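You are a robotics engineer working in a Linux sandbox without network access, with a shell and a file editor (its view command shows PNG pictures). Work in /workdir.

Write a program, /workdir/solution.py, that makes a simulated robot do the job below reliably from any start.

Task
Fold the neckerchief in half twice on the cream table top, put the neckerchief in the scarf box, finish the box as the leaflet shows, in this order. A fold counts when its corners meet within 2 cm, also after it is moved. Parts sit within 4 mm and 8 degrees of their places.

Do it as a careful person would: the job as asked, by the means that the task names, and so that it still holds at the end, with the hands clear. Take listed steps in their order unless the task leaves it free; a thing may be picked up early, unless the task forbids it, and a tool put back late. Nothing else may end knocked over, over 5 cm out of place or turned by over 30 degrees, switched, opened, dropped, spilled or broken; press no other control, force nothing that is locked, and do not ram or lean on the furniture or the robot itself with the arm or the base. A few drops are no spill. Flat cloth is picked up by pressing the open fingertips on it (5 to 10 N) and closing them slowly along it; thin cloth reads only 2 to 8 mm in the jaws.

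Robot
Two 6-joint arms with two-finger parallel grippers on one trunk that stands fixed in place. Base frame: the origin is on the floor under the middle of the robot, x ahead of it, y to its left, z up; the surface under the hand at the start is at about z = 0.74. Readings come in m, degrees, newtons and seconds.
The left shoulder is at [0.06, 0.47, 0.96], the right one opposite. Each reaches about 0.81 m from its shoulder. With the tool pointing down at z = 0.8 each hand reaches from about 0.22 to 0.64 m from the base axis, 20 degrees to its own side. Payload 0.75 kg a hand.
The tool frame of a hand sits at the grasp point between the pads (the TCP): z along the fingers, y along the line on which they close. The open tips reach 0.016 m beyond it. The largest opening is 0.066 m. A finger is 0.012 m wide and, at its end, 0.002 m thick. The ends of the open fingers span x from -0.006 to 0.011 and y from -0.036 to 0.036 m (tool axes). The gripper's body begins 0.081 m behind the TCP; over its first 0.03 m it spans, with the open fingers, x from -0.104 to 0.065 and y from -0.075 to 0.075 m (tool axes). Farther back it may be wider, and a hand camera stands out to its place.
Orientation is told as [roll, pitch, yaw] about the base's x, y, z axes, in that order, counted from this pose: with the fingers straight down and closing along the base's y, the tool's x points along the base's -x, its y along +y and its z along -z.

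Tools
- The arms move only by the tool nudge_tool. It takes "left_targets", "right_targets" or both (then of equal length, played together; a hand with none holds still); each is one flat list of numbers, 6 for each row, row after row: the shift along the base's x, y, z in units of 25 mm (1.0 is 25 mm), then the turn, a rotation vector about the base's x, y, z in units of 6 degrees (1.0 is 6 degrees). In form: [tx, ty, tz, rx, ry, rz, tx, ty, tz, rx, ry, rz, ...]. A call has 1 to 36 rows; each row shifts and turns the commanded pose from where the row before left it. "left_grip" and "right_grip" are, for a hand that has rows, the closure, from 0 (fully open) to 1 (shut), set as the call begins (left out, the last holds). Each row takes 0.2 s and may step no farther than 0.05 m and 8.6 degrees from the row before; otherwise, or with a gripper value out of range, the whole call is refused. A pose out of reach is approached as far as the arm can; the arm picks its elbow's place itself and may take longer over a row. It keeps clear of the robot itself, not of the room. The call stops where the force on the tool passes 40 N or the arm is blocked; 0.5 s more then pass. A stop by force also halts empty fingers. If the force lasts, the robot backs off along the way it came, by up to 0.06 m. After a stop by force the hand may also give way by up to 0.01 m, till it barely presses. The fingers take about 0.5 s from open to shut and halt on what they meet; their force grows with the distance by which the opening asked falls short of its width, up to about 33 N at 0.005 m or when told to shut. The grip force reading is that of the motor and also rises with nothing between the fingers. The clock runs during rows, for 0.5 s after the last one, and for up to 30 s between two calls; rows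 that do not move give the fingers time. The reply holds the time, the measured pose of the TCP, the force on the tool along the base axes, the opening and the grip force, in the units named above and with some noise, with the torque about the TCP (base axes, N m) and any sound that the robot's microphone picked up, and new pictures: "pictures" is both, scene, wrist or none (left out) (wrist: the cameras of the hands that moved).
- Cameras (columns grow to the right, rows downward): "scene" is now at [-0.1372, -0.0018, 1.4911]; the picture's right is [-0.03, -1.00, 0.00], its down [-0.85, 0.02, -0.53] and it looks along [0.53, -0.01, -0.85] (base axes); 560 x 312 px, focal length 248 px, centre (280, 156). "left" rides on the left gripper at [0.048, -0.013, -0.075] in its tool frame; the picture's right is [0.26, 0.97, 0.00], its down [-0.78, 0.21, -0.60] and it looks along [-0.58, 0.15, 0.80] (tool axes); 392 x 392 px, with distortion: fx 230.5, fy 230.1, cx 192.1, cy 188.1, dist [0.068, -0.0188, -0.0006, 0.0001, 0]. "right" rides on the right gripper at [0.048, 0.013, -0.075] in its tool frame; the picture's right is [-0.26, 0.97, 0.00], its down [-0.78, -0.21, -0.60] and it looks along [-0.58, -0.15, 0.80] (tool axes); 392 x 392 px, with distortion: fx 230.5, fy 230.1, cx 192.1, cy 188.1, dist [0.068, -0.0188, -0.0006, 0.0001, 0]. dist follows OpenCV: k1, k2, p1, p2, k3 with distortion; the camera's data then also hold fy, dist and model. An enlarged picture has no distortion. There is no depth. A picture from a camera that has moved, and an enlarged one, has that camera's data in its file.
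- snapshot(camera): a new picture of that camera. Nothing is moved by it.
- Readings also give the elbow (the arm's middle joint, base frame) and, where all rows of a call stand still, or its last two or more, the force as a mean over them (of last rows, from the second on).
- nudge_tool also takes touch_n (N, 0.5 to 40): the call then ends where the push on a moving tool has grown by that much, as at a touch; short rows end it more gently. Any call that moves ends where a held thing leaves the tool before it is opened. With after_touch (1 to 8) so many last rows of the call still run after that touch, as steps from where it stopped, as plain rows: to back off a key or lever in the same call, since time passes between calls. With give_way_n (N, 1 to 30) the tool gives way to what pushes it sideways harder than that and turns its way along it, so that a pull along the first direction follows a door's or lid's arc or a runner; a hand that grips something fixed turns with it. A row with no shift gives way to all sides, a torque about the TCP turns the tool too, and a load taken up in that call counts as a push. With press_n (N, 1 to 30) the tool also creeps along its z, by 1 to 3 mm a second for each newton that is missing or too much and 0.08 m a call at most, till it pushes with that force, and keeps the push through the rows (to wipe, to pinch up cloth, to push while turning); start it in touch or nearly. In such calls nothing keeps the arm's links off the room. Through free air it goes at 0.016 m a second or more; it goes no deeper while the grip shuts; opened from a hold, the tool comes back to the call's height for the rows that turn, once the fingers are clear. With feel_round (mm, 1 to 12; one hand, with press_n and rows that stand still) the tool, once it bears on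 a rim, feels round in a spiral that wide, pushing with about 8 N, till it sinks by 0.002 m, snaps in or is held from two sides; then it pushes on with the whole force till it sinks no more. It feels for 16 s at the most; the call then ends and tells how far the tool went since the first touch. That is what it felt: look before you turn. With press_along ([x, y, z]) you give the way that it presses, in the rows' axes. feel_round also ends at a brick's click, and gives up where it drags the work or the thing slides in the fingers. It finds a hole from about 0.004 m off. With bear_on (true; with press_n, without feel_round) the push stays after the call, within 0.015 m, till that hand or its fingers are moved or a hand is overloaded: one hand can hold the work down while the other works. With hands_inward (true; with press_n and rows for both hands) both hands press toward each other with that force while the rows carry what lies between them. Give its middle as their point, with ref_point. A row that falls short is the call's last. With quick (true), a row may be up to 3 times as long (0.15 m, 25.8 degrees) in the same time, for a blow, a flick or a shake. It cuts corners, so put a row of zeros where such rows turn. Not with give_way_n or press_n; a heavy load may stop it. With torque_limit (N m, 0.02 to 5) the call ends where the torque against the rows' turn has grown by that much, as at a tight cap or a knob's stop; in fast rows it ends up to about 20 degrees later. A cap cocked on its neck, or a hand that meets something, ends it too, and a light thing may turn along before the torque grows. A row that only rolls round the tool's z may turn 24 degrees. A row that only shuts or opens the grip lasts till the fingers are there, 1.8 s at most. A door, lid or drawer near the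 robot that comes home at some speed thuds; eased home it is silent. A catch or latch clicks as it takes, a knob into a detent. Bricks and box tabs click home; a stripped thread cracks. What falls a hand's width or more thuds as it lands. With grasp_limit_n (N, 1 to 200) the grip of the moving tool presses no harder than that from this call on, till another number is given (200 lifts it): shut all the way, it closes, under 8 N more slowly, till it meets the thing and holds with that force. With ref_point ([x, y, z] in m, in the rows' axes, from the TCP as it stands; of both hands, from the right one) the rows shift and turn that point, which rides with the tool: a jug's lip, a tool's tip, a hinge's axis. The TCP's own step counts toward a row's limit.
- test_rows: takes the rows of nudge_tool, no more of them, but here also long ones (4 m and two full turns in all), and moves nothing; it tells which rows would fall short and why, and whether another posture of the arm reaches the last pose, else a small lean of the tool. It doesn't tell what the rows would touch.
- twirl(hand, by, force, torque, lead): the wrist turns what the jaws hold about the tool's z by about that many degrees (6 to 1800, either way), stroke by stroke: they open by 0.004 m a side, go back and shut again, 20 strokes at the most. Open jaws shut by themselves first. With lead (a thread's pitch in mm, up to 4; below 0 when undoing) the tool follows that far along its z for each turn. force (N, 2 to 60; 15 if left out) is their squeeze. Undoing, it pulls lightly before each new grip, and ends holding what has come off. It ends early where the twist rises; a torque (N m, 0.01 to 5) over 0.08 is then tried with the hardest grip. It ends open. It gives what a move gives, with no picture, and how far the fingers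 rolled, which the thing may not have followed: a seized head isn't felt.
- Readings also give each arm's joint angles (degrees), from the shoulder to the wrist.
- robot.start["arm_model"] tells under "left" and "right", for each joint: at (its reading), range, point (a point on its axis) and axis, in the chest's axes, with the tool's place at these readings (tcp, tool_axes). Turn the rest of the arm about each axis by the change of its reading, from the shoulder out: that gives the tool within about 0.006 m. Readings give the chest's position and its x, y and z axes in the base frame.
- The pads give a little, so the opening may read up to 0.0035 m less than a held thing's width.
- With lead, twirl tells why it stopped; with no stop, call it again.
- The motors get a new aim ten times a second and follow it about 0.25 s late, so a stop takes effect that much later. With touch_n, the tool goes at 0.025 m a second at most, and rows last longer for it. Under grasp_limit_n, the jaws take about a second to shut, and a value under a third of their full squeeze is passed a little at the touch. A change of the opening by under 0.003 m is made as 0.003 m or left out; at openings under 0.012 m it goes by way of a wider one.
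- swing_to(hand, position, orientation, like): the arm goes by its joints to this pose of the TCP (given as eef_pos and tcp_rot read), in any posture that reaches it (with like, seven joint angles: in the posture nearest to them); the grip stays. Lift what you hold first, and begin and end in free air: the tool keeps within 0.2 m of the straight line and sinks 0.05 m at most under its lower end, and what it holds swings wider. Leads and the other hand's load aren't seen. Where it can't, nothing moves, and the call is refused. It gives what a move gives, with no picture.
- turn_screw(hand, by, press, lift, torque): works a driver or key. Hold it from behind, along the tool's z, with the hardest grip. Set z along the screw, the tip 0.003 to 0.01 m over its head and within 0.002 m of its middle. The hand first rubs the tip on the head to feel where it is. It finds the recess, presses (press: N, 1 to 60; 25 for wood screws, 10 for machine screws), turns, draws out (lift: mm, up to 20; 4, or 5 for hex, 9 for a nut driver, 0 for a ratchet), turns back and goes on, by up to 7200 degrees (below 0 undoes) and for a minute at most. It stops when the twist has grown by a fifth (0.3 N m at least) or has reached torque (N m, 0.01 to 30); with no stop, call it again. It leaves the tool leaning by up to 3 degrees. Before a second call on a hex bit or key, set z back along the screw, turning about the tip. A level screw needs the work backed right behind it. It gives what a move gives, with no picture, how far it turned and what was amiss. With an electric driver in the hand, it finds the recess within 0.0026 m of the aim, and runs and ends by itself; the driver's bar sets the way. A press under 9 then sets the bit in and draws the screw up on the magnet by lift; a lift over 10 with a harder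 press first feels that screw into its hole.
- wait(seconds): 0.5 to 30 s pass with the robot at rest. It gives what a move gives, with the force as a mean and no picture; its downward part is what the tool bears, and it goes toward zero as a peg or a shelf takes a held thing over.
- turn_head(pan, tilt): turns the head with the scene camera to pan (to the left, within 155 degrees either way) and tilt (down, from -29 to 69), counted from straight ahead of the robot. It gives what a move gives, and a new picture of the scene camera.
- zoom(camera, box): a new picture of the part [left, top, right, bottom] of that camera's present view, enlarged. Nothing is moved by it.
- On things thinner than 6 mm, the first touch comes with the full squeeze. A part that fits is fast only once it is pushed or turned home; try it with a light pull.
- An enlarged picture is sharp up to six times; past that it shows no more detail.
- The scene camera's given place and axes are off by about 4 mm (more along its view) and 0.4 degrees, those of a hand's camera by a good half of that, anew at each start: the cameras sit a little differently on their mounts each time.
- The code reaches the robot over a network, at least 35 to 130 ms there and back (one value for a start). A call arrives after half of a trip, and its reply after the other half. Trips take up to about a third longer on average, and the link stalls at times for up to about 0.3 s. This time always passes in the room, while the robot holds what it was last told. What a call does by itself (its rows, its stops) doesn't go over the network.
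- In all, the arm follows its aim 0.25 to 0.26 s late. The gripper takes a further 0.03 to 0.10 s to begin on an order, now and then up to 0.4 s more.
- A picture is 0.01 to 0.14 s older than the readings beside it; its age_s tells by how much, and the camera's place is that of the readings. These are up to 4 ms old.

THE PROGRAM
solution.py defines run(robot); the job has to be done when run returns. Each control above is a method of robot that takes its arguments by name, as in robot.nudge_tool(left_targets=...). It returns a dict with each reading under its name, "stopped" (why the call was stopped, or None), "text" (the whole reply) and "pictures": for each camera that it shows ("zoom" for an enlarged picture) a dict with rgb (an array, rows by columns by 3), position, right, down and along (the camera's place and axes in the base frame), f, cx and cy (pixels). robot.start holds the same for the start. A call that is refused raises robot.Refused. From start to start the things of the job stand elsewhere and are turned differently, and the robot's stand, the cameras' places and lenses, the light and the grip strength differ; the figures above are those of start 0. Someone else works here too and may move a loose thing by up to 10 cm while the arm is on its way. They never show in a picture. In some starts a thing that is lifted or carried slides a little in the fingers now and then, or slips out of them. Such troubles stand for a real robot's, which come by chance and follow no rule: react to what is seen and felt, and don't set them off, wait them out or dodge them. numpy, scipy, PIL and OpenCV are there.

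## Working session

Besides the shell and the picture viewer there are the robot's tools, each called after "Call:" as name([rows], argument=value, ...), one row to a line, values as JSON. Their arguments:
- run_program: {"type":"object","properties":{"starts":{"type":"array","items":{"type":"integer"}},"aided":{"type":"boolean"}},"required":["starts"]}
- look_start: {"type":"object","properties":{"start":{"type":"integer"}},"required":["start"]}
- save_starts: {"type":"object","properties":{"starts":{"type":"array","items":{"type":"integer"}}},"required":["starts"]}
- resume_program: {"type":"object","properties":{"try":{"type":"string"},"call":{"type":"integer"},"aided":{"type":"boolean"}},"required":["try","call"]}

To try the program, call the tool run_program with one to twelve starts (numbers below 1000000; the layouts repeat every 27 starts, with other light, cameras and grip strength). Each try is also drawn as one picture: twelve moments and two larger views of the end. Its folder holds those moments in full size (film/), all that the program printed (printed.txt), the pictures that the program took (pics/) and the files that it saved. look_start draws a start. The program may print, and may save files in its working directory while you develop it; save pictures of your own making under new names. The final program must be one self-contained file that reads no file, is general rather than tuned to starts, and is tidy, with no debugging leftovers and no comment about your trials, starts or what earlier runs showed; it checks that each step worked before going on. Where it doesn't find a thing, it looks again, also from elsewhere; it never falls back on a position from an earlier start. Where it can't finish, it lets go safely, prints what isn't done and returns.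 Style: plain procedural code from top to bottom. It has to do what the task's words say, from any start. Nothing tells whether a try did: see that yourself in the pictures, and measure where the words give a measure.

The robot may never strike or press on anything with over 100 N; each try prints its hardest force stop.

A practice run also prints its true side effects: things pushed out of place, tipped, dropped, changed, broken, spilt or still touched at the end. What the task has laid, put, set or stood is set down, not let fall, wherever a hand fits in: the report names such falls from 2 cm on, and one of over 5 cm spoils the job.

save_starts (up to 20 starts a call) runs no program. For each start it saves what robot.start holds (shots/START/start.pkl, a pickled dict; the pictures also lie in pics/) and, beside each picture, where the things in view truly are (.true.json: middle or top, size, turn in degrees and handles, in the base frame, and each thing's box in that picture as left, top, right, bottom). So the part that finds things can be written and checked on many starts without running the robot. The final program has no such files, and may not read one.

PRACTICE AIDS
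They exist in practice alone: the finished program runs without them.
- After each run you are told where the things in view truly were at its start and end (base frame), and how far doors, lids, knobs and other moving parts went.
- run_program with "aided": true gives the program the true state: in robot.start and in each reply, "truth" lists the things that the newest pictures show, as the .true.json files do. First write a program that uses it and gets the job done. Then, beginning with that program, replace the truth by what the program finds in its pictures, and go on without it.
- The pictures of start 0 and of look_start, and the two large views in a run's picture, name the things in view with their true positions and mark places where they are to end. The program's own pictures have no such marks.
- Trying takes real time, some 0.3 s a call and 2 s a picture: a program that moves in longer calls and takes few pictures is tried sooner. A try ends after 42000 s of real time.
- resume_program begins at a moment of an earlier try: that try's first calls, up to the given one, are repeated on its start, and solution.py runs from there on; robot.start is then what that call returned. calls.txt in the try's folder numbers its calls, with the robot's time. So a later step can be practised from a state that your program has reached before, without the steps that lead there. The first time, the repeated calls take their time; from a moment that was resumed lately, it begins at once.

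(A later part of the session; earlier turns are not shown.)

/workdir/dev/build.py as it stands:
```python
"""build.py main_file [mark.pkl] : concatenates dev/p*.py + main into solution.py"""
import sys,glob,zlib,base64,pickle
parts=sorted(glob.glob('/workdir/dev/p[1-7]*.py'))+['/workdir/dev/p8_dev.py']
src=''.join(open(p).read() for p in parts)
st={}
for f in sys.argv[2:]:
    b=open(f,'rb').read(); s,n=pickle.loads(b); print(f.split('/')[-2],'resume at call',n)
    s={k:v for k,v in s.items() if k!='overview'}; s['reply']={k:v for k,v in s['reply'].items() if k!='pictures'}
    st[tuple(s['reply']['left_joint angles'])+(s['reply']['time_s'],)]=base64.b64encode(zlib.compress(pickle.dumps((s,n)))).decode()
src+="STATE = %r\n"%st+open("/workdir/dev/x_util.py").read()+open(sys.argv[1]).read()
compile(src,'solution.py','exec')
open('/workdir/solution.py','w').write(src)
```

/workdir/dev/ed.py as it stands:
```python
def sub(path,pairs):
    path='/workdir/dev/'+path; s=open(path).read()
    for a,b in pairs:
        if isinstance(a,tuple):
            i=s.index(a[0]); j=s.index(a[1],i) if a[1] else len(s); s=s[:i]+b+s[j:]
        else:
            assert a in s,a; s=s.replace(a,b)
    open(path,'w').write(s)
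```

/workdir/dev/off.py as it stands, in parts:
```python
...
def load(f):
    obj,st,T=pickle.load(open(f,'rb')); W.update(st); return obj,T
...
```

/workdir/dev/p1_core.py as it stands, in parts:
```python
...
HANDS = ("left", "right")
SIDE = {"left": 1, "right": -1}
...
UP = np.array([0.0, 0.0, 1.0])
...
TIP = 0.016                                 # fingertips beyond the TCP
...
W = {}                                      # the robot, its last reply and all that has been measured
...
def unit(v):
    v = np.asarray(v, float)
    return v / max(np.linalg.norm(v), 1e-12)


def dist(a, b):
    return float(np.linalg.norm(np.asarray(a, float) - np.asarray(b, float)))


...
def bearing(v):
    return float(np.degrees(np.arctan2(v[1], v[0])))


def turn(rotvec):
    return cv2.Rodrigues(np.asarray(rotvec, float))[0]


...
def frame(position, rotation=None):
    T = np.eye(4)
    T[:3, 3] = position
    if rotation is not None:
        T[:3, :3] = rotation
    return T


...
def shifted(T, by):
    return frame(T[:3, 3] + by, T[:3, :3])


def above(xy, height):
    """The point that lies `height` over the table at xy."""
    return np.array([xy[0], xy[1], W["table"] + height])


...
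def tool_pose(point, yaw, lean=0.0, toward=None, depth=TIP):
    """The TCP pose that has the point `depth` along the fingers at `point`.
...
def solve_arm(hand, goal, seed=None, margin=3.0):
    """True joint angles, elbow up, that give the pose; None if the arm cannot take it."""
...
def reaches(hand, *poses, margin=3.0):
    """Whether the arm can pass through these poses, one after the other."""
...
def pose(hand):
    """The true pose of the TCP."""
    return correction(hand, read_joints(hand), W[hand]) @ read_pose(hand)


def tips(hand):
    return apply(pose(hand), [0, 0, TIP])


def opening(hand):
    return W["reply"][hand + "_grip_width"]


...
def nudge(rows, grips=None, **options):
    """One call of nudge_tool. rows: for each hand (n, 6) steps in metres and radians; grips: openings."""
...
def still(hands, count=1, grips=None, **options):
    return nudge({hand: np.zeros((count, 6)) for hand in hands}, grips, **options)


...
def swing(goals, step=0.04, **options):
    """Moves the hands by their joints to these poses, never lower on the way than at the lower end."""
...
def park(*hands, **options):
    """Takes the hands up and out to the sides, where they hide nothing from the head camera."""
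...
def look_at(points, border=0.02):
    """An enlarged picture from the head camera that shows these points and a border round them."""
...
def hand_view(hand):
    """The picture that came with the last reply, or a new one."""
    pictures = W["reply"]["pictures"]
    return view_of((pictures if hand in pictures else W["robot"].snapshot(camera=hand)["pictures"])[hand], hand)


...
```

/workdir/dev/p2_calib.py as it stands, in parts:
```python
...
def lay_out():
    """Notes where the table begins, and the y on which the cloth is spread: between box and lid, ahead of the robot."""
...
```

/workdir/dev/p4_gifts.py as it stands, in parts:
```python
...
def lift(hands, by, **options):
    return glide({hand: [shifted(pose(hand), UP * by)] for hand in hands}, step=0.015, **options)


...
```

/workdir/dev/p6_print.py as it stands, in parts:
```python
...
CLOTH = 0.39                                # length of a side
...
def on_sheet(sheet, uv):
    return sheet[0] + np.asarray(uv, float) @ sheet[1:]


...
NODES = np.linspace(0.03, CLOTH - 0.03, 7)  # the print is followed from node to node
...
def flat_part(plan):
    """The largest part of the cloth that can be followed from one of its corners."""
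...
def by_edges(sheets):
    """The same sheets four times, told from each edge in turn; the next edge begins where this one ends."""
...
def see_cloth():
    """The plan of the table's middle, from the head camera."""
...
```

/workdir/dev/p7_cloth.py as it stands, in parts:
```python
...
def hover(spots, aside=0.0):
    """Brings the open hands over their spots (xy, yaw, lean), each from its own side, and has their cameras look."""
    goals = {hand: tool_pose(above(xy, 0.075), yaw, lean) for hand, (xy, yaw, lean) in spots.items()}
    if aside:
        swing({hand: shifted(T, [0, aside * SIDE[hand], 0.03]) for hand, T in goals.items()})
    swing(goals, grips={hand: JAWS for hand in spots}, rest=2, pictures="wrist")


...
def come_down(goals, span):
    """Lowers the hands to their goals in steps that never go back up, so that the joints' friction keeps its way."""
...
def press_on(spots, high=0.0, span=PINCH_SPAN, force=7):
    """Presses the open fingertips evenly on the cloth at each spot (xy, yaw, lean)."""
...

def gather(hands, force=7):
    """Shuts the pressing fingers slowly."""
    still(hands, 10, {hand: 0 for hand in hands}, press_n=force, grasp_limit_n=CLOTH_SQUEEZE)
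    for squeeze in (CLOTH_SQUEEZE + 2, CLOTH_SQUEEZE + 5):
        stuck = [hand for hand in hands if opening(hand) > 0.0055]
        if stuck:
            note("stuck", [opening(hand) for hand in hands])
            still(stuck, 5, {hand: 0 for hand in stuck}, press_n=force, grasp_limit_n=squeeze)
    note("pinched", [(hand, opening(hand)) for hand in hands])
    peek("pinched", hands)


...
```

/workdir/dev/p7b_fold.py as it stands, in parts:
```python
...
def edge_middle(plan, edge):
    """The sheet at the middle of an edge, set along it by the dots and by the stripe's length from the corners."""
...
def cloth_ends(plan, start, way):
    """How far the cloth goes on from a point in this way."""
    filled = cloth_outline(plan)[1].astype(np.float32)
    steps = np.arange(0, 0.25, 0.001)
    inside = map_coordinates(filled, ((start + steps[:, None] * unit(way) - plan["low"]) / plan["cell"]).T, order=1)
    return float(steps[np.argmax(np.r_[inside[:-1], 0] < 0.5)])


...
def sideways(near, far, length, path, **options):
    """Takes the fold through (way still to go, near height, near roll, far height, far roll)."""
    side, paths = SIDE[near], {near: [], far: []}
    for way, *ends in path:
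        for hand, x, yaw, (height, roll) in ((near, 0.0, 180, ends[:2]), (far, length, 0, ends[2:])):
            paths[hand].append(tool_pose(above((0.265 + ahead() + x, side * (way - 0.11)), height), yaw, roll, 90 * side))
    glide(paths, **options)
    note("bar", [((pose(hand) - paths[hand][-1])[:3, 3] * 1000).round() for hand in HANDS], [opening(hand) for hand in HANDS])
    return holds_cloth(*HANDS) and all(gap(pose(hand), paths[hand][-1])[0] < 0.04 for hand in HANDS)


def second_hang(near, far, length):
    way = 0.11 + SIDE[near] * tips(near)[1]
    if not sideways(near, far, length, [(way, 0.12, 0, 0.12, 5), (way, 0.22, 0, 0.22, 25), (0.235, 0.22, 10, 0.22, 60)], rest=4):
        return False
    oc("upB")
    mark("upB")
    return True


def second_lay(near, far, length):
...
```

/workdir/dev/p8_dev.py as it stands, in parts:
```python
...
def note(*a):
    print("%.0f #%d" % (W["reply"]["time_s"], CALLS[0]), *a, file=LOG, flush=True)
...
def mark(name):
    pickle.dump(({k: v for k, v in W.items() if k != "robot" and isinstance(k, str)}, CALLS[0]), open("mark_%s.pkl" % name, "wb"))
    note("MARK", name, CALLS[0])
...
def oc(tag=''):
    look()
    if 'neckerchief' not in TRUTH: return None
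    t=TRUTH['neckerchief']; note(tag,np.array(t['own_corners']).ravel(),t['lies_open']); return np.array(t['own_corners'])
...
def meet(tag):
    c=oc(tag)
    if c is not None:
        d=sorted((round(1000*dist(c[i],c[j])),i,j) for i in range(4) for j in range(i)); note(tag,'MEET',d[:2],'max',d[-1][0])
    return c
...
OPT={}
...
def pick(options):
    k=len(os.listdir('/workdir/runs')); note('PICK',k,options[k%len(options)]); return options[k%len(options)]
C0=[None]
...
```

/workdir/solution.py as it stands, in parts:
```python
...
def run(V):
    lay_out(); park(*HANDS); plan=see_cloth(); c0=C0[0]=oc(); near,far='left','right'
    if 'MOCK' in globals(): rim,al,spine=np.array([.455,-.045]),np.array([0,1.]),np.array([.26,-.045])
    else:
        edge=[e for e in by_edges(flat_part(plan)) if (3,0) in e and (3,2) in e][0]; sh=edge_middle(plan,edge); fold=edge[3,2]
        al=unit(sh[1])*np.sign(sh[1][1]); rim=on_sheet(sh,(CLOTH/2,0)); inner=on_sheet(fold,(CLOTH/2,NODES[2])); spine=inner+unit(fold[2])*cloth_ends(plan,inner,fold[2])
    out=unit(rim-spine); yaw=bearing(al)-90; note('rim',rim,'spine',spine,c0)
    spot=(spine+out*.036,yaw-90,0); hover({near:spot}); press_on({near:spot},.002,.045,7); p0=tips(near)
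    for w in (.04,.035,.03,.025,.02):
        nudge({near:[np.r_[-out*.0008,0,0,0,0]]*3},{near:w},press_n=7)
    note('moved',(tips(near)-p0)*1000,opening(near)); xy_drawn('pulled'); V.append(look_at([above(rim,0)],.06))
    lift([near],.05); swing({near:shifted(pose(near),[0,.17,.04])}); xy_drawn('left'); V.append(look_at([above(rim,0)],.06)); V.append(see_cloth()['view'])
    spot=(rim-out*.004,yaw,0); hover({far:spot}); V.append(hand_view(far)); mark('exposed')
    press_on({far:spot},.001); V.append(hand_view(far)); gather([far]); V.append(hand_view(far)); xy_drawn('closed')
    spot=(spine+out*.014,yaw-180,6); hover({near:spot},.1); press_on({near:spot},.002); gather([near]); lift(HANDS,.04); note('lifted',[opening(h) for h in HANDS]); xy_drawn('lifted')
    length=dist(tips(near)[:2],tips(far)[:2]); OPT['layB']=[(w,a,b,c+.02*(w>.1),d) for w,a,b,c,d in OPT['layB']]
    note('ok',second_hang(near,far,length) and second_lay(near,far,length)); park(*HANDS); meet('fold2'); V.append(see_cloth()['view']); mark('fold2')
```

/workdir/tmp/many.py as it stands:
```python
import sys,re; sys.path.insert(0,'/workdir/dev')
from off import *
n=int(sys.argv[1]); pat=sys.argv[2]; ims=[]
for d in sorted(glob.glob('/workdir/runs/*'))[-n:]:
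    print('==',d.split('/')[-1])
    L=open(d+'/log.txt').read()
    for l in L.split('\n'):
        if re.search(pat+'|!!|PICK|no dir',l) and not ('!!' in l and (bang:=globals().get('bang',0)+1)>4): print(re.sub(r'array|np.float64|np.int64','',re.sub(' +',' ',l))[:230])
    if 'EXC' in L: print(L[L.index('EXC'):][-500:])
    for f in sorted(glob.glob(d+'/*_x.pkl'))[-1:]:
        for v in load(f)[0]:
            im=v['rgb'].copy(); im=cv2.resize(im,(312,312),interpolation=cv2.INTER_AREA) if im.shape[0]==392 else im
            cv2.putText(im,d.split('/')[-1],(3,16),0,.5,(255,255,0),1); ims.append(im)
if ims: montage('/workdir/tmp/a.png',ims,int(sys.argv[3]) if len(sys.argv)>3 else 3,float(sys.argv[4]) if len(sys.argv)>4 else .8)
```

```bash
cd /workdir; python3 - <<'E'
import sys; sys.path.insert(0,'dev')
from off import *
import pickle
s,n=pickle.load(open('runs/077_start19/mark_fold1.pkl','rb')); W.update(s)
print(np.degrees(W['right']['range']).round())
for x in (.425,.44,.455):
  for y in (-.045,-.08):
    out=[]
    for side in (0,5,10,15):
        best=None
        for lean in range(0,50,2):
            T=tool_pose(above((x-.014,y),.005),90,lean,180); R=turn(np.array([1,0,0])*np.radians(side))@T[:3,:3]; T=frame(above((x-.014,y),.005)-TIP*R[:,2],R)
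            if reaches('right',T,shifted(T,UP*.05)): best=lean
        out.append(best)
    print(x,y,out)
print(tool_pose(above((.4,0),0),0,20,90)[:3,2], turn(np.array([1,0,0])*.3)@[0,0,-1])
E
cat dev/off.py | head -45
```

```text
[[-175.  175.]
 [-104.   70.]
 [   2.  178.]
 [-175.  175.]
 [-105.  126.]
 [-175.  175.]]
0.425 -0.045 [14, 18, 22, 26]
0.425 -0.08 [22, 26, 30, 32]
0.44 -0.045 [10, 14, 18, 22]
0.44 -0.08 [18, 22, 26, 28]
0.455 -0.045 [6, 12, 16, 18]
0.455 -0.08 [16, 18, 22, 24]
[ 0.     0.342 -0.94 ] [ 0.     0.296 -0.955]
"""offline helper: from off import *"""
import glob,pickle,json,sys
for _p in sorted(glob.glob('/workdir/dev/p[1-7]*.py')): exec(compile(open(_p).read(),_p,'exec'))
np.set_printoptions(precision=3,suppress=True,linewidth=200)
def note(*a): print(*a)
def mark(*a): pass
def dump(*a): pass
def loadpic(base):
    p=json.load(open(base+'.json')); p['rgb']=cv2.imread(base+'.png')[...,::-1].copy()
    for k in('position','right','down','along'): p[k]=np.array(p[k])
    return p
def start(s):
    d=pickle.load(open(f'/workdir/shots/{s}/start.pkl','rb'))
    W.update(reply=d,table=.74,scene={'mount':np.eye(4)}); load_arms(d)
    v=view_of(d['pictures']['scene'],'scene'); learn_tint(v); W['overview']=v
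    T={t['name']:t for t in json.load(open(f'/workdir/shots/{s}/pics/000_scene.true.json'))['things'] if 'centre' in t}
    return v,T
def load(f):
    obj,st,T=pickle.load(open(f,'rb')); W.update(st); return obj,T
def montage(path,ims,cols,sc=1):
    ims=[cv2.resize(np.ascontiguousarray(i),None,fx=sc,fy=sc,interpolation=cv2.INTER_AREA if sc<1 else cv2.INTER_CUBIC) if sc!=1 else i for i in ims]
    ims=[np.dstack([i]*3) if i.ndim==2 else i for i in ims]
    H=max(i.shape[0] for i in ims); Wd=max(i.shape[1] for i in ims)
    ims=[cv2.copyMakeBorder(np.ascontiguousarray(i),0,H-i.shape[0]+2,0,Wd-i.shape[1]+2,0) for i in ims]
    while len(ims)%cols: ims.append(ims[0]*0)
    cv2.imwrite(path,np.vstack([np.hstack(ims[i:i+cols]) for i in range(0,len(ims),cols)])[...,::-1])
def draw_corners(v,plan,corners,T=None,sc=1.0):
    lo=plan['low']; hi=lo+np.array(plan['ink'].shape)*plan['cell']; c=.0015/sc
    im=plan_of(v,lo,hi,.002,c)[0][::-1,::-1].copy()
    def px(p): q=(np.asarray(p)[:2]-lo)/c; return (int(im.shape[1]-1-q[1]),int(im.shape[0]-1-q[0]))
    for sh,m in corners:
        for k in (1,2): cv2.line(im,px(sh[0]),px(sh[0]+.07*sh[k]),(0,255,0) if m<.5 else (0,160,255),1)
        cv2.putText(im,'%.2f'%m,px(sh[0]),0,.45,(0,0,0),1)
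    if T and 'neckerchief' in T:
        for p in T['neckerchief']['own_corners']: cv2.circle(im,px(p),3,(0,255,255),1)
    return im
def draw_nodes(v,plan,sheets,T=None,sc=1.0):
    im=draw_corners(v,plan,[],T,sc); lo=plan['low']; c=.0015/sc
    def px(p): q=(np.asarray(p)[:2]-lo)/c; return (int(im.shape[1]-1-q[1]),int(im.shape[0]-1-q[0]))
    for n,sh in sheets.items():
        p=on_sheet(sh,NODES[list(n)])
        for k in (1,2): cv2.line(im,px(p-.012*sh[k]),px(p+.012*sh[k]),(0,255,0),1)
    return im
```

```bash
cd /workdir
cat > dev/m_x.py <<'E'
OPT.update(end=.32,layB=[(.235,.185,15,.18,90),(.155,.165,10,.16,90),(.08,.125,0,.11,85),(.04,.08,-6,.075,72),(.018,.05,-10,.045,60),(.006,.03,-12,.028,55),(0,.016,-12,.018,52)])
def xy_drawn(tag):
    c=oc()
    if c is not None: note('DRAWN',tag,((c-C0[0])[:,:2]*1000).round().ravel())
def tilted(point,yaw,lean,side):
    R=turn(np.array([1,0,0])*np.radians(side))@tool_pose(point,yaw,lean,180)[:3,:3]
    return frame(point-TIP*R[:,2],R)
@guarded
def run(V):
    lay_out(); park(*HANDS); plan=see_cloth(); c0=C0[0]=oc(); near,far='left','right'
    if 'MOCK' in globals(): rim,al,spine=np.array([.455,-.045]),np.array([0,1.]),np.array([.26,-.045])
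    else:
        edge=[e for e in by_edges(flat_part(plan)) if (3,0) in e and (3,2) in e][0]; sh=edge_middle(plan,edge); fold=edge[3,2]
        al=unit(sh[1])*np.sign(sh[1][1]); rim=on_sheet(sh,(CLOTH/2,0)); inner=on_sheet(fold,(CLOTH/2,NODES[2])); spine=inner+unit(fold[2])*cloth_ends(plan,inner,fold[2])
    out=unit(rim-spine); yaw=bearing(al)-90; note('rim',rim,'spine',spine)
    mode=os.environ.get('MODE') or pick(['plough','x'])
    OPT['far yaw']=90 if mode=='plough' else 0
    if mode=='x':
        spot=(spine+out*.036,yaw-90,0); hover({near:spot}); press_on({near:spot},.002,.045,7); p0=tips(near)
        for w in (.041,.037,.033,.029):
            nudge({near:[np.r_[-out*.0004,0,0,0,0]]*3},{near:w},press_n=7)
        note('moved',(tips(near)-p0)*1000,opening(near)); xy_drawn('pulled'); V.append(look_at([above(rim,0)],.06))
        lift([near],.05); swing({near:shifted(pose(near),[0,.17,.04])}); xy_drawn('left'); V.append(look_at([above(rim,0)],.06))
        spot=(rim-out*.004,yaw,0); hover({far:spot})
        press_on({far:spot},.001); V.append(hand_view(far)); gather([far]); V.append(hand_view(far)); xy_drawn('closed')
    else:
        w=.04; T=tilted(above(rim+out*(.008-w/2),.002+w/2*np.sin(np.radians(12))),yaw+90,12,6)
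        swing({far:shifted(T,UP*.06)},grips={far:w}); come_down({far:T},w)
        still([far],6,press_n=4,press_along=[0,0,-1]); p0=tips(far); V.append(hand_view(far)); note('at',(p0-above(rim,0))*1000)
        nudge({far:[np.r_[-out*.002,0,0,0,0]]*10+[np.zeros(6)]*2},press_n=4,press_along=[0,0,-1]); note('moved',(tips(far)-p0)*1000); V.append(hand_view(far))
        V.append(look_at([above(rim,0)],.06)); xy_drawn('pushed')
        still([far],10,{far:0},press_n=5,press_along=[0,0,-1],grasp_limit_n=8); note('shut',opening(far),(tips(far)-p0)*1000); V.append(hand_view(far)); xy_drawn('closed')
    spot=(spine+out*.014,yaw-180,6); hover({near:spot},.1); press_on({near:spot},.002); gather([near]); lift(HANDS,.04); note('lifted',[opening(h) for h in HANDS]); xy_drawn('lifted')
    V.append(hand_view(far))
    length=dist(tips(near)[:2],tips(far)[:2]); note('length',length)
    ok=second_hang(near,far,length); V.append(look_at([tips(far)-UP*.08],.15))
    note('ok',ok and second_lay(near,far,length)); park(*HANDS); meet('fold2'); V.append(see_cloth()['view']); mark('fold2')
E
python3 - <<'E'
import sys; sys.path.insert(0,'/workdir/dev')
from ed import sub
sub('/workdir/dev/p7b_fold.py',[("(far, length, 0, ends[2:])","(far, length, OPT['far yaw'], ends[2:])"),("[(way, 0.12, 0, 0.12, 5), (way, 0.22, 0, 0.22, 25), (0.235, 0.22, 10, 0.22, 60)]","[(way, 0.12, 0, 0.12, 15), (way, 0.22, 0, 0.22, 40), (0.235, 0.22, 10, 0.22, 65)]")])
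E
python3 dev/build.py dev/m_x.py runs/077_start19/mark_fold1.pkl; for m in plough x; do MODE=$m python3 dev/mock.py runs/077_start19/mark_fold1.pkl; done; ls runs | wc -l
```

```text
077_start19 resume at call 173
EXC [tips(far)-UP*.08],.15)) | File "solution.py", line 1896, in second_hang | if not sideways(near, far, length, [(way, 0.12, 0, 0.12, 5), (way, 0.22, 0, 0.22, 25), (0.235, 0.22, 10, 0.22, 60)], rest=4): | File "solution.py", line 1889, in sideways | glide(paths, **options) | File "solution.py", line 266, in glide | raise Trouble(f"the {hand} arm cannot follow its path") | Trouble: the left arm cannot follow its path | 

EXC tips(far)-UP*.08],.15)) | File "solution.py", line 1896, in second_hang | if not sideways(near, far, length, [(way, 0.12, 0, 0.12, 5), (way, 0.22, 0, 0.22, 25), (0.235, 0.22, 10, 0.22, 60)], rest=4): | File "solution.py", line 1889, in sideways | glide(paths, **options) | File "solution.py", line 266, in glide | raise Trouble(f"the {hand} arm cannot follow its path") | Trouble: the right arm cannot follow its path | 

99Traceback (most recent call last):
  File "<stdin>", line 3, in <module>
  File "/workdir/dev/ed.py", line 2, in sub
    path='/workdir/dev/'+path; s=open(path).read()
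                                 ~~~~^^^^^^
FileNotFoundError: [Errno 2] No such file or directory: '/workdir/dev//workdir/dev/p7b_fold.py'
```

```bash
cd /workdir; python3 - <<'E'
import sys; sys.path.insert(0,'/workdir/dev')
from ed import sub
sub('p7b_fold.py',[("(far, length, 0, ends[2:])","(far, length, OPT['far yaw'], ends[2:])"),("[(way, 0.12, 0, 0.12, 5), (way, 0.22, 0, 0.22, 25), (0.235, 0.22, 10, 0.22, 60)]","[(way, 0.12, 0, 0.12, 15), (way, 0.22, 0, 0.22, 40), (0.235, 0.22, 10, 0.22, 65)]")])
E
python3 dev/build.py dev/m_x.py runs/077_start19/mark_fold1.pkl; for m in plough x; do MODE=$m python3 dev/mock.py runs/077_start19/mark_fold1.pkl; done; ls runs | wc -l
```

```text
077_start19 resume at call 173
EXC tips(far)-UP*.08],.15)) | File "solution.py", line 1896, in second_hang | if not sideways(near, far, length, [(way, 0.12, 0, 0.12, 15), (way, 0.22, 0, 0.22, 40), (0.235, 0.22, 10, 0.22, 65)], rest=4): | File "solution.py", line 1889, in sideways | glide(paths, **options) | File "solution.py", line 266, in glide | raise Trouble(f"the {hand} arm cannot follow its path") | Trouble: the left arm cannot follow its path | 

EXC tips(far)-UP*.08],.15)) | File "solution.py", line 1896, in second_hang | if not sideways(near, far, length, [(way, 0.12, 0, 0.12, 15), (way, 0.22, 0, 0.22, 40), (0.235, 0.22, 10, 0.22, 65)], rest=4): | File "solution.py", line 1889, in sideways | glide(paths, **options) | File "solution.py", line 266, in glide | raise Trouble(f"the {hand} arm cannot follow its path") | Trouble: the left arm cannot follow its path | 

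99
```

```bash
cd /workdir; MODE=plough python3 dev/mock.py runs/077_start19/mark_fold1.pkl v | cut -c1-150 | tail -12; grep -v '^ \[' tmp/mock/log.txt | cut -c1-150 | tail -8; python3 - <<'E'
import sys; sys.path.insert(0,'dev')
from off import *
s,n=pickle.load(open('runs/077_start19/mark_fold1.pkl','rb')); W.update(s)
for yaw in (0,90):
  for x in (.435,.45):
    for y,h,r in [(-.045,.12,15),(-.045,.22,40),(.125,.22,65),(.125,.22,80),(.125,.18,90),(.045,.16,90),(-.03,.11,85),(-.07,.075,72),(-.11,.018,52)]:
        q=solve_arm('right',tool_pose(above((x,y),h),yaw,r,90),None,-3)
        print(yaw,x,y,h,r,None if q is None else np.degrees(q).round())
for y,h,r in [(-.045,.12,0),(-.045,.22,0),(.125,.22,10),(-.11,.016,-12)]:
    q=solve_arm('left',tool_pose(above((.265,y),h),180,r,90),None,-3); print(y,h,r,None if q is None else np.degrees(q).round())
E
```

```text
MOCK 177 right rows 24 q [ 45.  62.  35.   8.  87. -48.] step [3. 3. 3. 1. 0. 0.]
MOCK 178 right rows 2 q [ 45.  63.  37.   8.  84. -49.] step [0. 1. 1. 0. 1. 0.]
MOCK 179 right rows 1 q [ 45.  64.  37.   8.  83. -49.] step [0. 1. 0. 0. 1. 0.]
MOCK 187 right rows 12 q [ 46.  61.  47.   9.  75. -49.] step [0. 1. 1. 0. 1. 0.]
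MOCK 194 left rows 25 q [  61.   32.   83.    3.   68. -122.] step [4. 2. 1. 0. 1. 3.]
MOCK 195 left rows 6 q [  66.   54.   48.    2.   80. -116.] step [1. 6. 9. 0. 3. 2.]
MOCK 196 left rows 2 q [  66.   56.   50.    3.   76. -116.] step [0. 1. 1. 0. 2. 0.]
MOCK 197 left rows 1 q [  66.   57.   50.    3.   75. -116.] step [0. 1. 0. 0. 1. 0.]
MOCK 206 left rows 3 q [  66.   56.   50.    3.   77. -116.] step [0. 1. 0. 0. 2. 0.]
MOCK 206 right rows 3 q [ 46.  58.  47.   8.  79. -48.] step [0. 1. 0. 0. 2. 0.]
EXC tips(far)-UP*.08],.15)) | File "solution.py", line 1896, in second_hang | if not sideways(near, far, length, [(way, 0.12, 0, 0.12, 15), (way, 0.22

322 #188 moved [-19.857   0.148  -0.061]
322 #192 shut 0.0032 [-19.857   0.148  -0.061]
322 #203 down [array([-0.006,  0.014,  3.   ])]
322 #205 pressed [array([-0.006,  0.015,  7.   ])]
322 #206 pinched [('left', 0.0032)]
322 #207 lifted [0.0032, 0.0032]
322 #209 length 0.1491387546704234
322 #209 EXC tips(far)-UP*.08],.15)) | File "solution.py", line 1896, in second_hang | if not sideways(near, far, length, [(way, 0.12, 0, 0.12, 15), (
0 0.435 -0.045 0.12 15 [45. 41. 65. 12. 64. 41.]
0 0.435 -0.045 0.22 40 [38. 26. 80. 38. 54. 20.]
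0 0.435 0.125 0.22 65 [47. 47. 57. 68. 42.  7.]
0 0.435 0.125 0.22 80 [ 46.  48.  65. 100.  44. -24.]
0 0.435 0.125 0.18 90 [ 46.  56.  66. 119.  53. -42.]
0 0.435 0.045 0.16 90 [ 39.  50.  85. 119.  63. -52.]
0 0.435 -0.03 0.11 85 [ 32.  49.  96. 114.  68. -58.]
0 0.435 -0.07 0.075 72 [ 28.  45. 101. 103.  59. -55.]
0 0.435 -0.11 0.018 52 [ 27.  44. 102.  86.  44. -44.]
0 0.45 -0.045 0.12 15 [44. 43. 61. 12. 66. 40.]
0 0.45 -0.045 0.22 40 [37. 28. 76. 38. 56. 21.]
0 0.45 0.125 0.22 65 [46. 50. 52. 65. 44. 10.]
0 0.45 0.125 0.22 80 [ 45.  51.  61.  97.  45. -20.]
0 0.45 0.125 0.18 90 [ 45.  58.  62. 116.  52. -39.]
0 0.45 0.045 0.16 90 [ 38.  51.  81. 118.  63. -49.]
0 0.45 -0.03 0.11 85 [ 31.  50.  92. 112.  68. -56.]
0 0.45 -0.07 0.075 72 [ 27.  47.  97. 101.  59. -52.]
0 0.45 -0.11 0.018 52 [ 27.  45.  98.  83.  45. -41.]
90 0.435 -0.045 0.12 15 [ 45.  41.  65.  12.  64. -49.]
90 0.435 -0.045 0.22 40 [ 38.  26.  80.  38.  54. -69.]
90 0.435 0.125 0.22 65 [ 47.  47.  57.  68.  42. -83.]
90 0.435 0.125 0.22 80 [  46.   48.   65.  100.   44. -114.]
90 0.435 0.125 0.18 90 [  46.   56.   66.  119.   53. -132.]
90 0.435 0.045 0.16 90 [  39.   50.   85.  120.   63. -142.]
90 0.435 -0.03 0.11 85 [  32.   49.   96.  114.   68. -148.]
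90 0.435 -0.07 0.075 72 [  28.   45.  101.  103.   59. -145.]
90 0.435 -0.11 0.018 52 [  27.   44.  102.   85.   44. -134.]
90 0.45 -0.045 0.12 15 [ 44.  43.  61.  12.  66. -50.]
90 0.45 -0.045 0.22 40 [ 37.  28.  76.  38.  56. -69.]
90 0.45 0.125 0.22 65 [ 46.  50.  52.  65.  44. -80.]
90 0.45 0.125 0.22 80 [  45.   51.   61.   97.   45. -110.]
90 0.45 0.125 0.18 90 [  45.   58.   62.  116.   52. -129.]
90 0.45 0.045 0.16 90 [  38.   51.   81.  118.   63. -139.]
90 0.45 -0.03 0.11 85 [  31.   50.   92.  112.   68. -146.]
90 0.45 -0.07 0.075 72 [  27.   47.   97.  101.   59. -142.]
90 0.45 -0.11 0.018 52 [  27.   45.   98.   83.   45. -131.]
-0.045 0.12 0 [  69.   48.   50.   -0.   82. -111.]
-0.045 0.22 0 [  69.   49.   28.   -0.  103. -112.]
0.125 0.22 10 [  62.   17.   84.   -5.   88. -117.]
-0.11 0.016 -12 [  69.   61.   46.    4.   62. -112.]
```

```bash
cd /workdir; python3 - <<'E'
import sys; sys.path.insert(0,'/workdir/dev')
from ed import sub
sub('p7b_fold.py',[("[(way, 0.12, 0, 0.12, 15), (way, 0.22, 0, 0.22, 40), (0.235, 0.22, 10, 0.22, 65)]","[(way, 0.12, -5, 0.12, 20), (way + 0.04, 0.21, -6, 0.21, 45), (0.235, 0.22, 10, 0.22, 70)]")])
E
python3 dev/build.py dev/m_x.py runs/077_start19/mark_fold1.pkl; for m in plough x; do MODE=$m python3 dev/mock.py runs/077_start19/mark_fold1.pkl; done; ls runs | wc -l
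```

```text
077_start19 resume at call 173
EXC rk(*HANDS); meet('fold2'); V.append(see_cloth()['view']); mark('fold2') | File "solution.py", line 1912, in second_lay | glide({hand: [shifted(pose(hand), [0, -0.02 * SIDE[near], 0.025]), shifted(pose(hand), [0, -0.02 * SIDE[near], 0.09])] for hand in HANDS}, step=0.012) | File "solution.py", line 266, in glide | raise Trouble(f"the {hand} arm cannot follow its path") | Trouble: the left arm cannot follow its path | 

EXC rk(*HANDS); meet('fold2'); V.append(see_cloth()['view']); mark('fold2') | File "solution.py", line 1912, in second_lay | glide({hand: [shifted(pose(hand), [0, -0.02 * SIDE[near], 0.025]), shifted(pose(hand), [0, -0.02 * SIDE[near], 0.09])] for hand in HANDS}, step=0.012) | File "solution.py", line 266, in glide | raise Trouble(f"the {hand} arm cannot follow its path") | Trouble: the left arm cannot follow its path | 

99
```

```bash
cd /workdir; python3 - <<'E'
import sys; sys.path.insert(0,'/workdir/dev')
from ed import sub
sub('p7b_fold.py',[("[shifted(pose(hand), [0, -0.02 * SIDE[near], 0.025]), shifted(pose(hand), [0, -0.02 * SIDE[near], 0.09])]","[shifted(pose(hand), -0.03 * pose(hand)[:3, 2]), shifted(pose(hand), -0.05 * pose(hand)[:3, 2] + 0.04 * UP)]")])
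E
python3 dev/build.py dev/m_x.py runs/077_start19/mark_fold1.pkl; for m in plough x; do MODE=$m python3 dev/mock.py runs/077_start19/mark_fold1.pkl; done; ls runs | wc -l
```

```text
077_start19 resume at call 173
ok
ok
99
```

Call:
resume_program(try="077_start19", call=173)

```text
start 19: the program ran to its end; ended at 400 s after 58 calls; force stops 0; side effects: none; picture: runs/080_start19/film.png
truly, at the start (base frame, m): neckerchief middle [0.389, -0.093, 0.758], its own corners [[0.377, -0.002, 0.741], [0.346, -0.112, 0.741], [0.334, -0.251, 0.741], [0.467, -0.023, 0.741]], 25% lying open; cream table top top [0.56, -0.05, 0.74], turned -90.0 degrees; scarf box top [0.359, -0.435, 0.744], turned -90.0 degrees; scarf box lid middle [0.416, 0.382, 0.766], turned -80.0 degrees; scent bottle middle [0.715, 0.47, 0.756], turned -85.0 degrees; cedar block middle [0.382, 0.162, 0.755], turned -165.0 degrees; ring case middle [0.647, 0.144, 0.755], turned 137.0 degrees; guest soap middle [0.582, -0.187, 0.754], turned -100.0 degrees; lip balm middle [0.594, -0.357, 0.754], turned -74.0 degrees; scarf box middle [0.39, -0.435, 0.76], turned -90.0 degrees
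truly, at the end (base frame, m): neckerchief middle [0.369, -0.011, 0.748], its own corners [[0.376, 0.057, 0.743], [0.49, 0.068, 0.741], [0.486, 0.027, 0.741], [0.311, 0.042, 0.741]], 30% lying open; cream table top top [0.56, -0.05, 0.74], turned -90.0 degrees; scarf box top [0.359, -0.435, 0.744], turned -90.0 degrees; scarf box lid middle [0.416, 0.382, 0.766], turned -80.0 degrees; scent bottle middle [0.715, 0.47, 0.756], turned -85.0 degrees; cedar block middle [0.305, 0.549, 0.755], turned -90.0 degrees; ring case middle [0.622, 0.473, 0.755], turned -180.0 degrees; guest soap middle [0.601, -0.411, 0.754], turned -90.0 degrees; lip balm middle [0.596, -0.464, 0.754], turned -91.0 degrees; scarf box middle [0.39, -0.435, 0.76], turned -90.0 degrees
```

Call:
resume_program(try="077_start19", call=173)

```text
start 19: the program ran to its end; ended at 420 s after 68 calls; force stops 0; side effects: none; picture: runs/081_start19/film.png
truly, at the start (base frame, m): neckerchief middle [0.389, -0.093, 0.758], its own corners [[0.377, -0.002, 0.741], [0.346, -0.112, 0.741], [0.334, -0.251, 0.741], [0.467, -0.023, 0.741]], 25% lying open; cream table top top [0.56, -0.05, 0.74], turned -90.0 degrees; scarf box top [0.359, -0.435, 0.744], turned -90.0 degrees; scarf box lid middle [0.416, 0.382, 0.766], turned -80.0 degrees; scent bottle middle [0.715, 0.47, 0.756], turned -85.0 degrees; cedar block middle [0.382, 0.162, 0.755], turned -165.0 degrees; ring case middle [0.647, 0.144, 0.755], turned 137.0 degrees; guest soap middle [0.582, -0.187, 0.754], turned -100.0 degrees; lip balm middle [0.594, -0.357, 0.754], turned -74.0 degrees; scarf box middle [0.39, -0.435, 0.76], turned -90.0 degrees
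truly, at the end (base frame, m): neckerchief middle [0.366, 0.009, 0.748], its own corners [[0.323, 0.149, 0.741], [0.507, 0.068, 0.742], [0.496, 0.07, 0.741], [0.289, 0.032, 0.742]], 32% lying open; cream table top top [0.56, -0.05, 0.74], turned -90.0 degrees; scarf box top [0.359, -0.435, 0.744], turned -90.0 degrees; scarf box lid middle [0.416, 0.382, 0.766], turned -80.0 degrees; scent bottle middle [0.715, 0.47, 0.756], turned -85.0 degrees; cedar block middle [0.305, 0.549, 0.755], turned -90.0 degrees; ring case middle [0.622, 0.473, 0.755], turned -180.0 degrees; guest soap middle [0.601, -0.411, 0.754], turned -90.0 degrees; lip balm middle [0.596, -0.464, 0.754], turned -91.0 degrees; scarf box middle [0.39, -0.435, 0.76], turned -90.0 degrees
```

```bash
cd /workdir; python3 tmp/many.py 2 'DRAWN|MEET|moved|shut|lifted \[0|pinched|bar|length|at |upB|hangB' 4 .7
```

```text
== 080_start19
322 #177 PICK 100 plough
338 #187 at [-10.023 0.013 5.936]
341 #188 moved [-2.188 -0.504 -0.005]
346 #192 shut 0.0071 [-6.801 -3.609 -2.662]
375 #213 pinched [('left', 0.0031)]
377 #214 lifted [0.0029, 0.0018]
377 #216 length 0.14971753865985477
381 #217 bar [([ 3., -11., 8.]), ([5., 8., 6.])] [0.0029, 0.0018]
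381 #218 MARK upB 218
383 #220 bar [([ 1., 4., 11.]), ([-5., 6., 6.])] [0.0029, 0.0018]
385 #221 bar [([-1., 3., -4.]), ([ 1., -2., -0.])] [0.0029, 0.0018]
387 #223 bar [([ 2., 3., -3.]), ([-5., -3., -7.])] [0.0029, 0.0018]
== 081_start19
322 #177 PICK 101 x
349 #191 moved [ 0.612 -2.505 -0.176] 0.0284
374 #209 pinched [('right', 0.002)]
395 #223 pinched [('left', 0.002)]
397 #224 lifted [0.002, 0.002]
397 #226 length 0.17670796810049202
401 #227 bar [([ 5., -9., 6.]), ([3., 5., 7.])] [0.002, 0.002]
401 #228 MARK upB 228
403 #230 bar [([ 1., 2., 12.]), ([-3., 2., 1.])] [0.002, 0.002]
405 #231 bar [([-1., 1., -1.]), ([-0., 0., -0.])] [0.002, 0.002]
407 #233 bar [([ 1., 9., -7.]), ([-3., -2., -7.])] [0.002, 0.0018]
```

View /workdir/tmp/a.png

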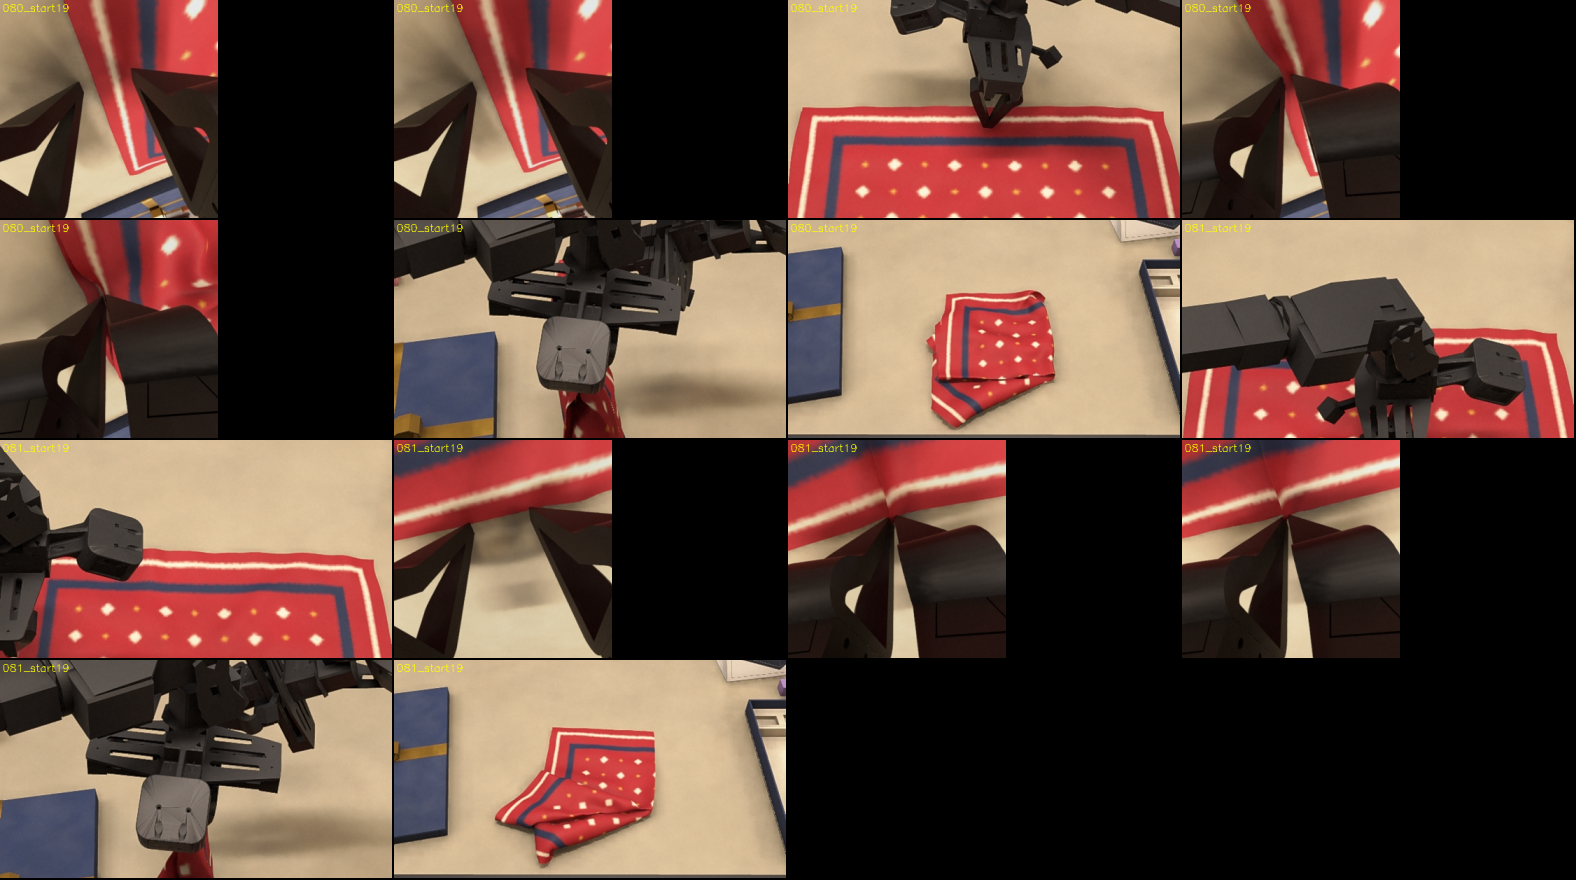

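```bash
cd /workdir
python3 - <<'E'
import sys; sys.path.insert(0,'/workdir/dev')
from ed import sub
sub('p7_cloth.py',[("def gather(hands, force=7):",'''def slide(hand, way, length, force=4):
    """Slides the fingertips along the table, pressing on it, till they have really gone this far."""
    start = tips(hand)[:2]
    for _ in range(8):
        left = length - (tips(hand)[:2] - start) @ way
        if left < 0.002:
            return True
        count = int(np.ceil(min(left, 0.016) / 0.002))
        nudge({hand: [np.r_[way * 0.002, 0, 0, 0, 0]] * count}, press_n=force, press_along=[0, 0, -1])
        note("slide", (tips(hand) - above(start, 0)) * 1000, W["reply"][hand + "_ft_force"])
    return False


def gather(hands, force=7):''')])
sub('m_x.py',[("pick(['plough','x'])","pick(['p1','p2','x'])"),("90 if mode=='plough' else 0","90 if mode!='x' else 0"),
("(.041,.037,.033,.029)","(.04,.035,.03,.025,.02)"),("-out*.0004","-out*.0008"),
(("        w=.04; T=","    spot=(spine+out*.014"),'''        w=.04; lean,side=(12,4) if mode=='p1' else (18,12); T=tilted(above(rim+out*(.006-w/2),.002+w/2*np.sin(np.radians(lean))),yaw+90,lean,side)
        swing({far:shifted(T,UP*.06)},grips={far:w}); come_down({far:T},w)
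        still([far],6,press_n=3,press_along=[0,0,-1]); p0=tips(far); note('at',(p0-above(rim,0))*1000)
        slide(far,-out,(p0[:2]-rim)@out+w/2+.016,3); V.append(hand_view(far))
        V.append(look_at([above(rim,0)],.06)); xy_drawn('pushed')
        for ww in (.03,.02): still([far],4,{far:ww},press_n=4,press_along=[0,0,-1]); still([far],3,press_n=4,press_along=[0,0,-1])
        V.append(hand_view(far))
        still([far],10,{far:0},press_n=5,press_along=[0,0,-1],grasp_limit_n=8); note('shut',opening(far),(tips(far)-p0)*1000); V.append(hand_view(far)); xy_drawn('closed')
'''),
("    V.append(hand_view(far))\n    length","    length"),("V.append(look_at([tips(far)-UP*.08],.15))","V.append(hand_view(far)); V.append(hand_view(near))")])
E
sed -n 14,40p dev/m_x.py | cut -c1-110 | tail -14; python3 dev/build.py dev/m_x.py runs/077_start19/mark_fold1.pkl; for m in p1 p2 x; do MODE=$m python3 dev/mock.py runs/077_start19/mark_fold1.pkl; done; ls runs | wc -l
```

```text
        press_on({far:spot},.001); V.append(hand_view(far)); gather([far]); V.append(hand_view(far)); xy_drawn
    else:
        w=.04; lean,side=(12,4) if mode=='p1' else (18,12); T=tilted(above(rim+out*(.006-w/2),.002+w/2*np.sin(
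        swing({far:shifted(T,UP*.06)},grips={far:w}); come_down({far:T},w)
        still([far],6,press_n=3,press_along=[0,0,-1]); p0=tips(far); note('at',(p0-above(rim,0))*1000)
        slide(far,-out,(p0[:2]-rim)@out+w/2+.016,3); V.append(hand_view(far))
        V.append(look_at([above(rim,0)],.06)); xy_drawn('pushed')
        for ww in (.03,.02): still([far],4,{far:ww},press_n=4,press_along=[0,0,-1]); still([far],3,press_n=4,p
        V.append(hand_view(far))
        still([far],10,{far:0},press_n=5,press_along=[0,0,-1],grasp_limit_n=8); note('shut',opening(far),(tips
    spot=(spine+out*.014,yaw-180,6); hover({near:spot},.1); press_on({near:spot},.002); gather([near]); lift(H
    length=dist(tips(near)[:2],tips(far)[:2]); note('length',length)
    ok=second_hang(near,far,length); V.append(hand_view(far)); V.append(hand_view(near))
    note('ok',ok and second_lay(near,far,length)); park(*HANDS); meet('fold2'); V.append(see_cloth()['view']);
077_start19 resume at call 173
ok
ok
ok
101
```

Call:
resume_program(try="077_start19", call=173, aided=true)

```text
start 19: the program ran to its end; ended at 404 s after 58 calls; force stops 0; side effects: none; picture: runs/082_start19/film.png
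truly, at the start (base frame, m): neckerchief middle [0.389, -0.093, 0.758], its own corners [[0.377, -0.002, 0.741], [0.346, -0.112, 0.741], [0.334, -0.251, 0.741], [0.467, -0.023, 0.741]], 25% lying open; cream table top top [0.56, -0.05, 0.74], turned -90.0 degrees; scarf box top [0.359, -0.435, 0.744], turned -90.0 degrees; scarf box lid middle [0.416, 0.382, 0.766], turned -80.0 degrees; scent bottle middle [0.715, 0.47, 0.756], turned -85.0 degrees; cedar block middle [0.382, 0.162, 0.755], turned -165.0 degrees; ring case middle [0.647, 0.144, 0.755], turned 137.0 degrees; guest soap middle [0.582, -0.187, 0.754], turned -100.0 degrees; lip balm middle [0.594, -0.357, 0.754], turned -74.0 degrees; scarf box middle [0.39, -0.435, 0.76], turned -90.0 degrees
truly, at the end (base frame, m): neckerchief middle [0.374, -0.01, 0.75], its own corners [[0.411, 0.109, 0.769], [0.481, 0.034, 0.743], [0.484, 0.061, 0.741], [0.398, 0.034, 0.74]], 26% lying open; cream table top top [0.56, -0.05, 0.74], turned -90.0 degrees; scarf box top [0.359, -0.435, 0.744], turned -90.0 degrees; scarf box lid middle [0.416, 0.382, 0.766], turned -80.0 degrees; scent bottle middle [0.715, 0.47, 0.756], turned -85.0 degrees; cedar block middle [0.305, 0.549, 0.755], turned -90.0 degrees; ring case middle [0.622, 0.473, 0.755], turned -180.0 degrees; guest soap middle [0.601, -0.411, 0.754], turned -90.0 degrees; lip balm middle [0.596, -0.464, 0.754], turned -91.0 degrees; scarf box middle [0.39, -0.435, 0.76], turned -90.0 degrees
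```

Call:
resume_program(try="077_start19", call=173, aided=true)

```text
start 19: the program ran to its end; ended at 405 s after 59 calls; force stops 0; side effects: none; picture: runs/083_start19/film.png
truly, at the start (base frame, m): neckerchief middle [0.389, -0.093, 0.758], its own corners [[0.377, -0.002, 0.741], [0.346, -0.112, 0.741], [0.334, -0.251, 0.741], [0.467, -0.023, 0.741]], 25% lying open; cream table top top [0.56, -0.05, 0.74], turned -90.0 degrees; scarf box top [0.359, -0.435, 0.744], turned -90.0 degrees; scarf box lid middle [0.416, 0.382, 0.766], turned -80.0 degrees; scent bottle middle [0.715, 0.47, 0.756], turned -85.0 degrees; cedar block middle [0.382, 0.162, 0.755], turned -165.0 degrees; ring case middle [0.647, 0.144, 0.755], turned 137.0 degrees; guest soap middle [0.582, -0.187, 0.754], turned -100.0 degrees; lip balm middle [0.594, -0.357, 0.754], turned -74.0 degrees; scarf box middle [0.39, -0.435, 0.76], turned -90.0 degrees
truly, at the end (base frame, m): neckerchief middle [0.384, -0.025, 0.751], its own corners [[0.434, 0.069, 0.745], [0.479, 0.064, 0.741], [0.494, -0.006, 0.741], [0.415, 0.053, 0.741]], 24% lying open; cream table top top [0.56, -0.05, 0.74], turned -90.0 degrees; scarf box top [0.359, -0.435, 0.744], turned -90.0 degrees; scarf box lid middle [0.416, 0.382, 0.766], turned -80.0 degrees; scent bottle middle [0.715, 0.47, 0.756], turned -85.0 degrees; cedar block middle [0.305, 0.549, 0.755], turned -90.0 degrees; ring case middle [0.622, 0.473, 0.755], turned -180.0 degrees; guest soap middle [0.601, -0.411, 0.754], turned -90.0 degrees; lip balm middle [0.596, -0.464, 0.754], turned -91.0 degrees; scarf box middle [0.39, -0.435, 0.76], turned -90.0 degrees
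```

Call:
resume_program(try="077_start19", call=173, aided=true)

```text
start 19: the program ran to its end; ended at 429 s after 78 calls; force stops 0; side effects: none; picture: runs/084_start19/film.png
truly, at the start (base frame, m): neckerchief middle [0.389, -0.093, 0.758], its own corners [[0.377, -0.002, 0.741], [0.346, -0.112, 0.741], [0.334, -0.251, 0.741], [0.467, -0.023, 0.741]], 25% lying open; cream table top top [0.56, -0.05, 0.74], turned -90.0 degrees; scarf box top [0.359, -0.435, 0.744], turned -90.0 degrees; scarf box lid middle [0.416, 0.382, 0.766], turned -80.0 degrees; scent bottle middle [0.715, 0.47, 0.756], turned -85.0 degrees; cedar block middle [0.382, 0.162, 0.755], turned -165.0 degrees; ring case middle [0.647, 0.144, 0.755], turned 137.0 degrees; guest soap middle [0.582, -0.187, 0.754], turned -100.0 degrees; lip balm middle [0.594, -0.357, 0.754], turned -74.0 degrees; scarf box middle [0.39, -0.435, 0.76], turned -90.0 degrees
truly, at the end (base frame, m): neckerchief middle [0.398, -0.031, 0.749], its own corners [[0.512, 0.055, 0.744], [0.49, 0.052, 0.743], [0.424, 0.048, 0.741], [0.482, 0.067, 0.741]], 24% lying open; cream table top top [0.56, -0.05, 0.74], turned -90.0 degrees; scarf box top [0.359, -0.435, 0.744], turned -90.0 degrees; scarf box lid middle [0.416, 0.382, 0.766], turned -80.0 degrees; scent bottle middle [0.715, 0.47, 0.756], turned -85.0 degrees; cedar block middle [0.305, 0.549, 0.755], turned -90.0 degrees; ring case middle [0.622, 0.473, 0.755], turned -180.0 degrees; guest soap middle [0.601, -0.411, 0.754], turned -90.0 degrees; lip balm middle [0.596, -0.464, 0.754], turned -91.0 degrees; scarf box middle [0.39, -0.435, 0.76], turned -90.0 degrees
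```

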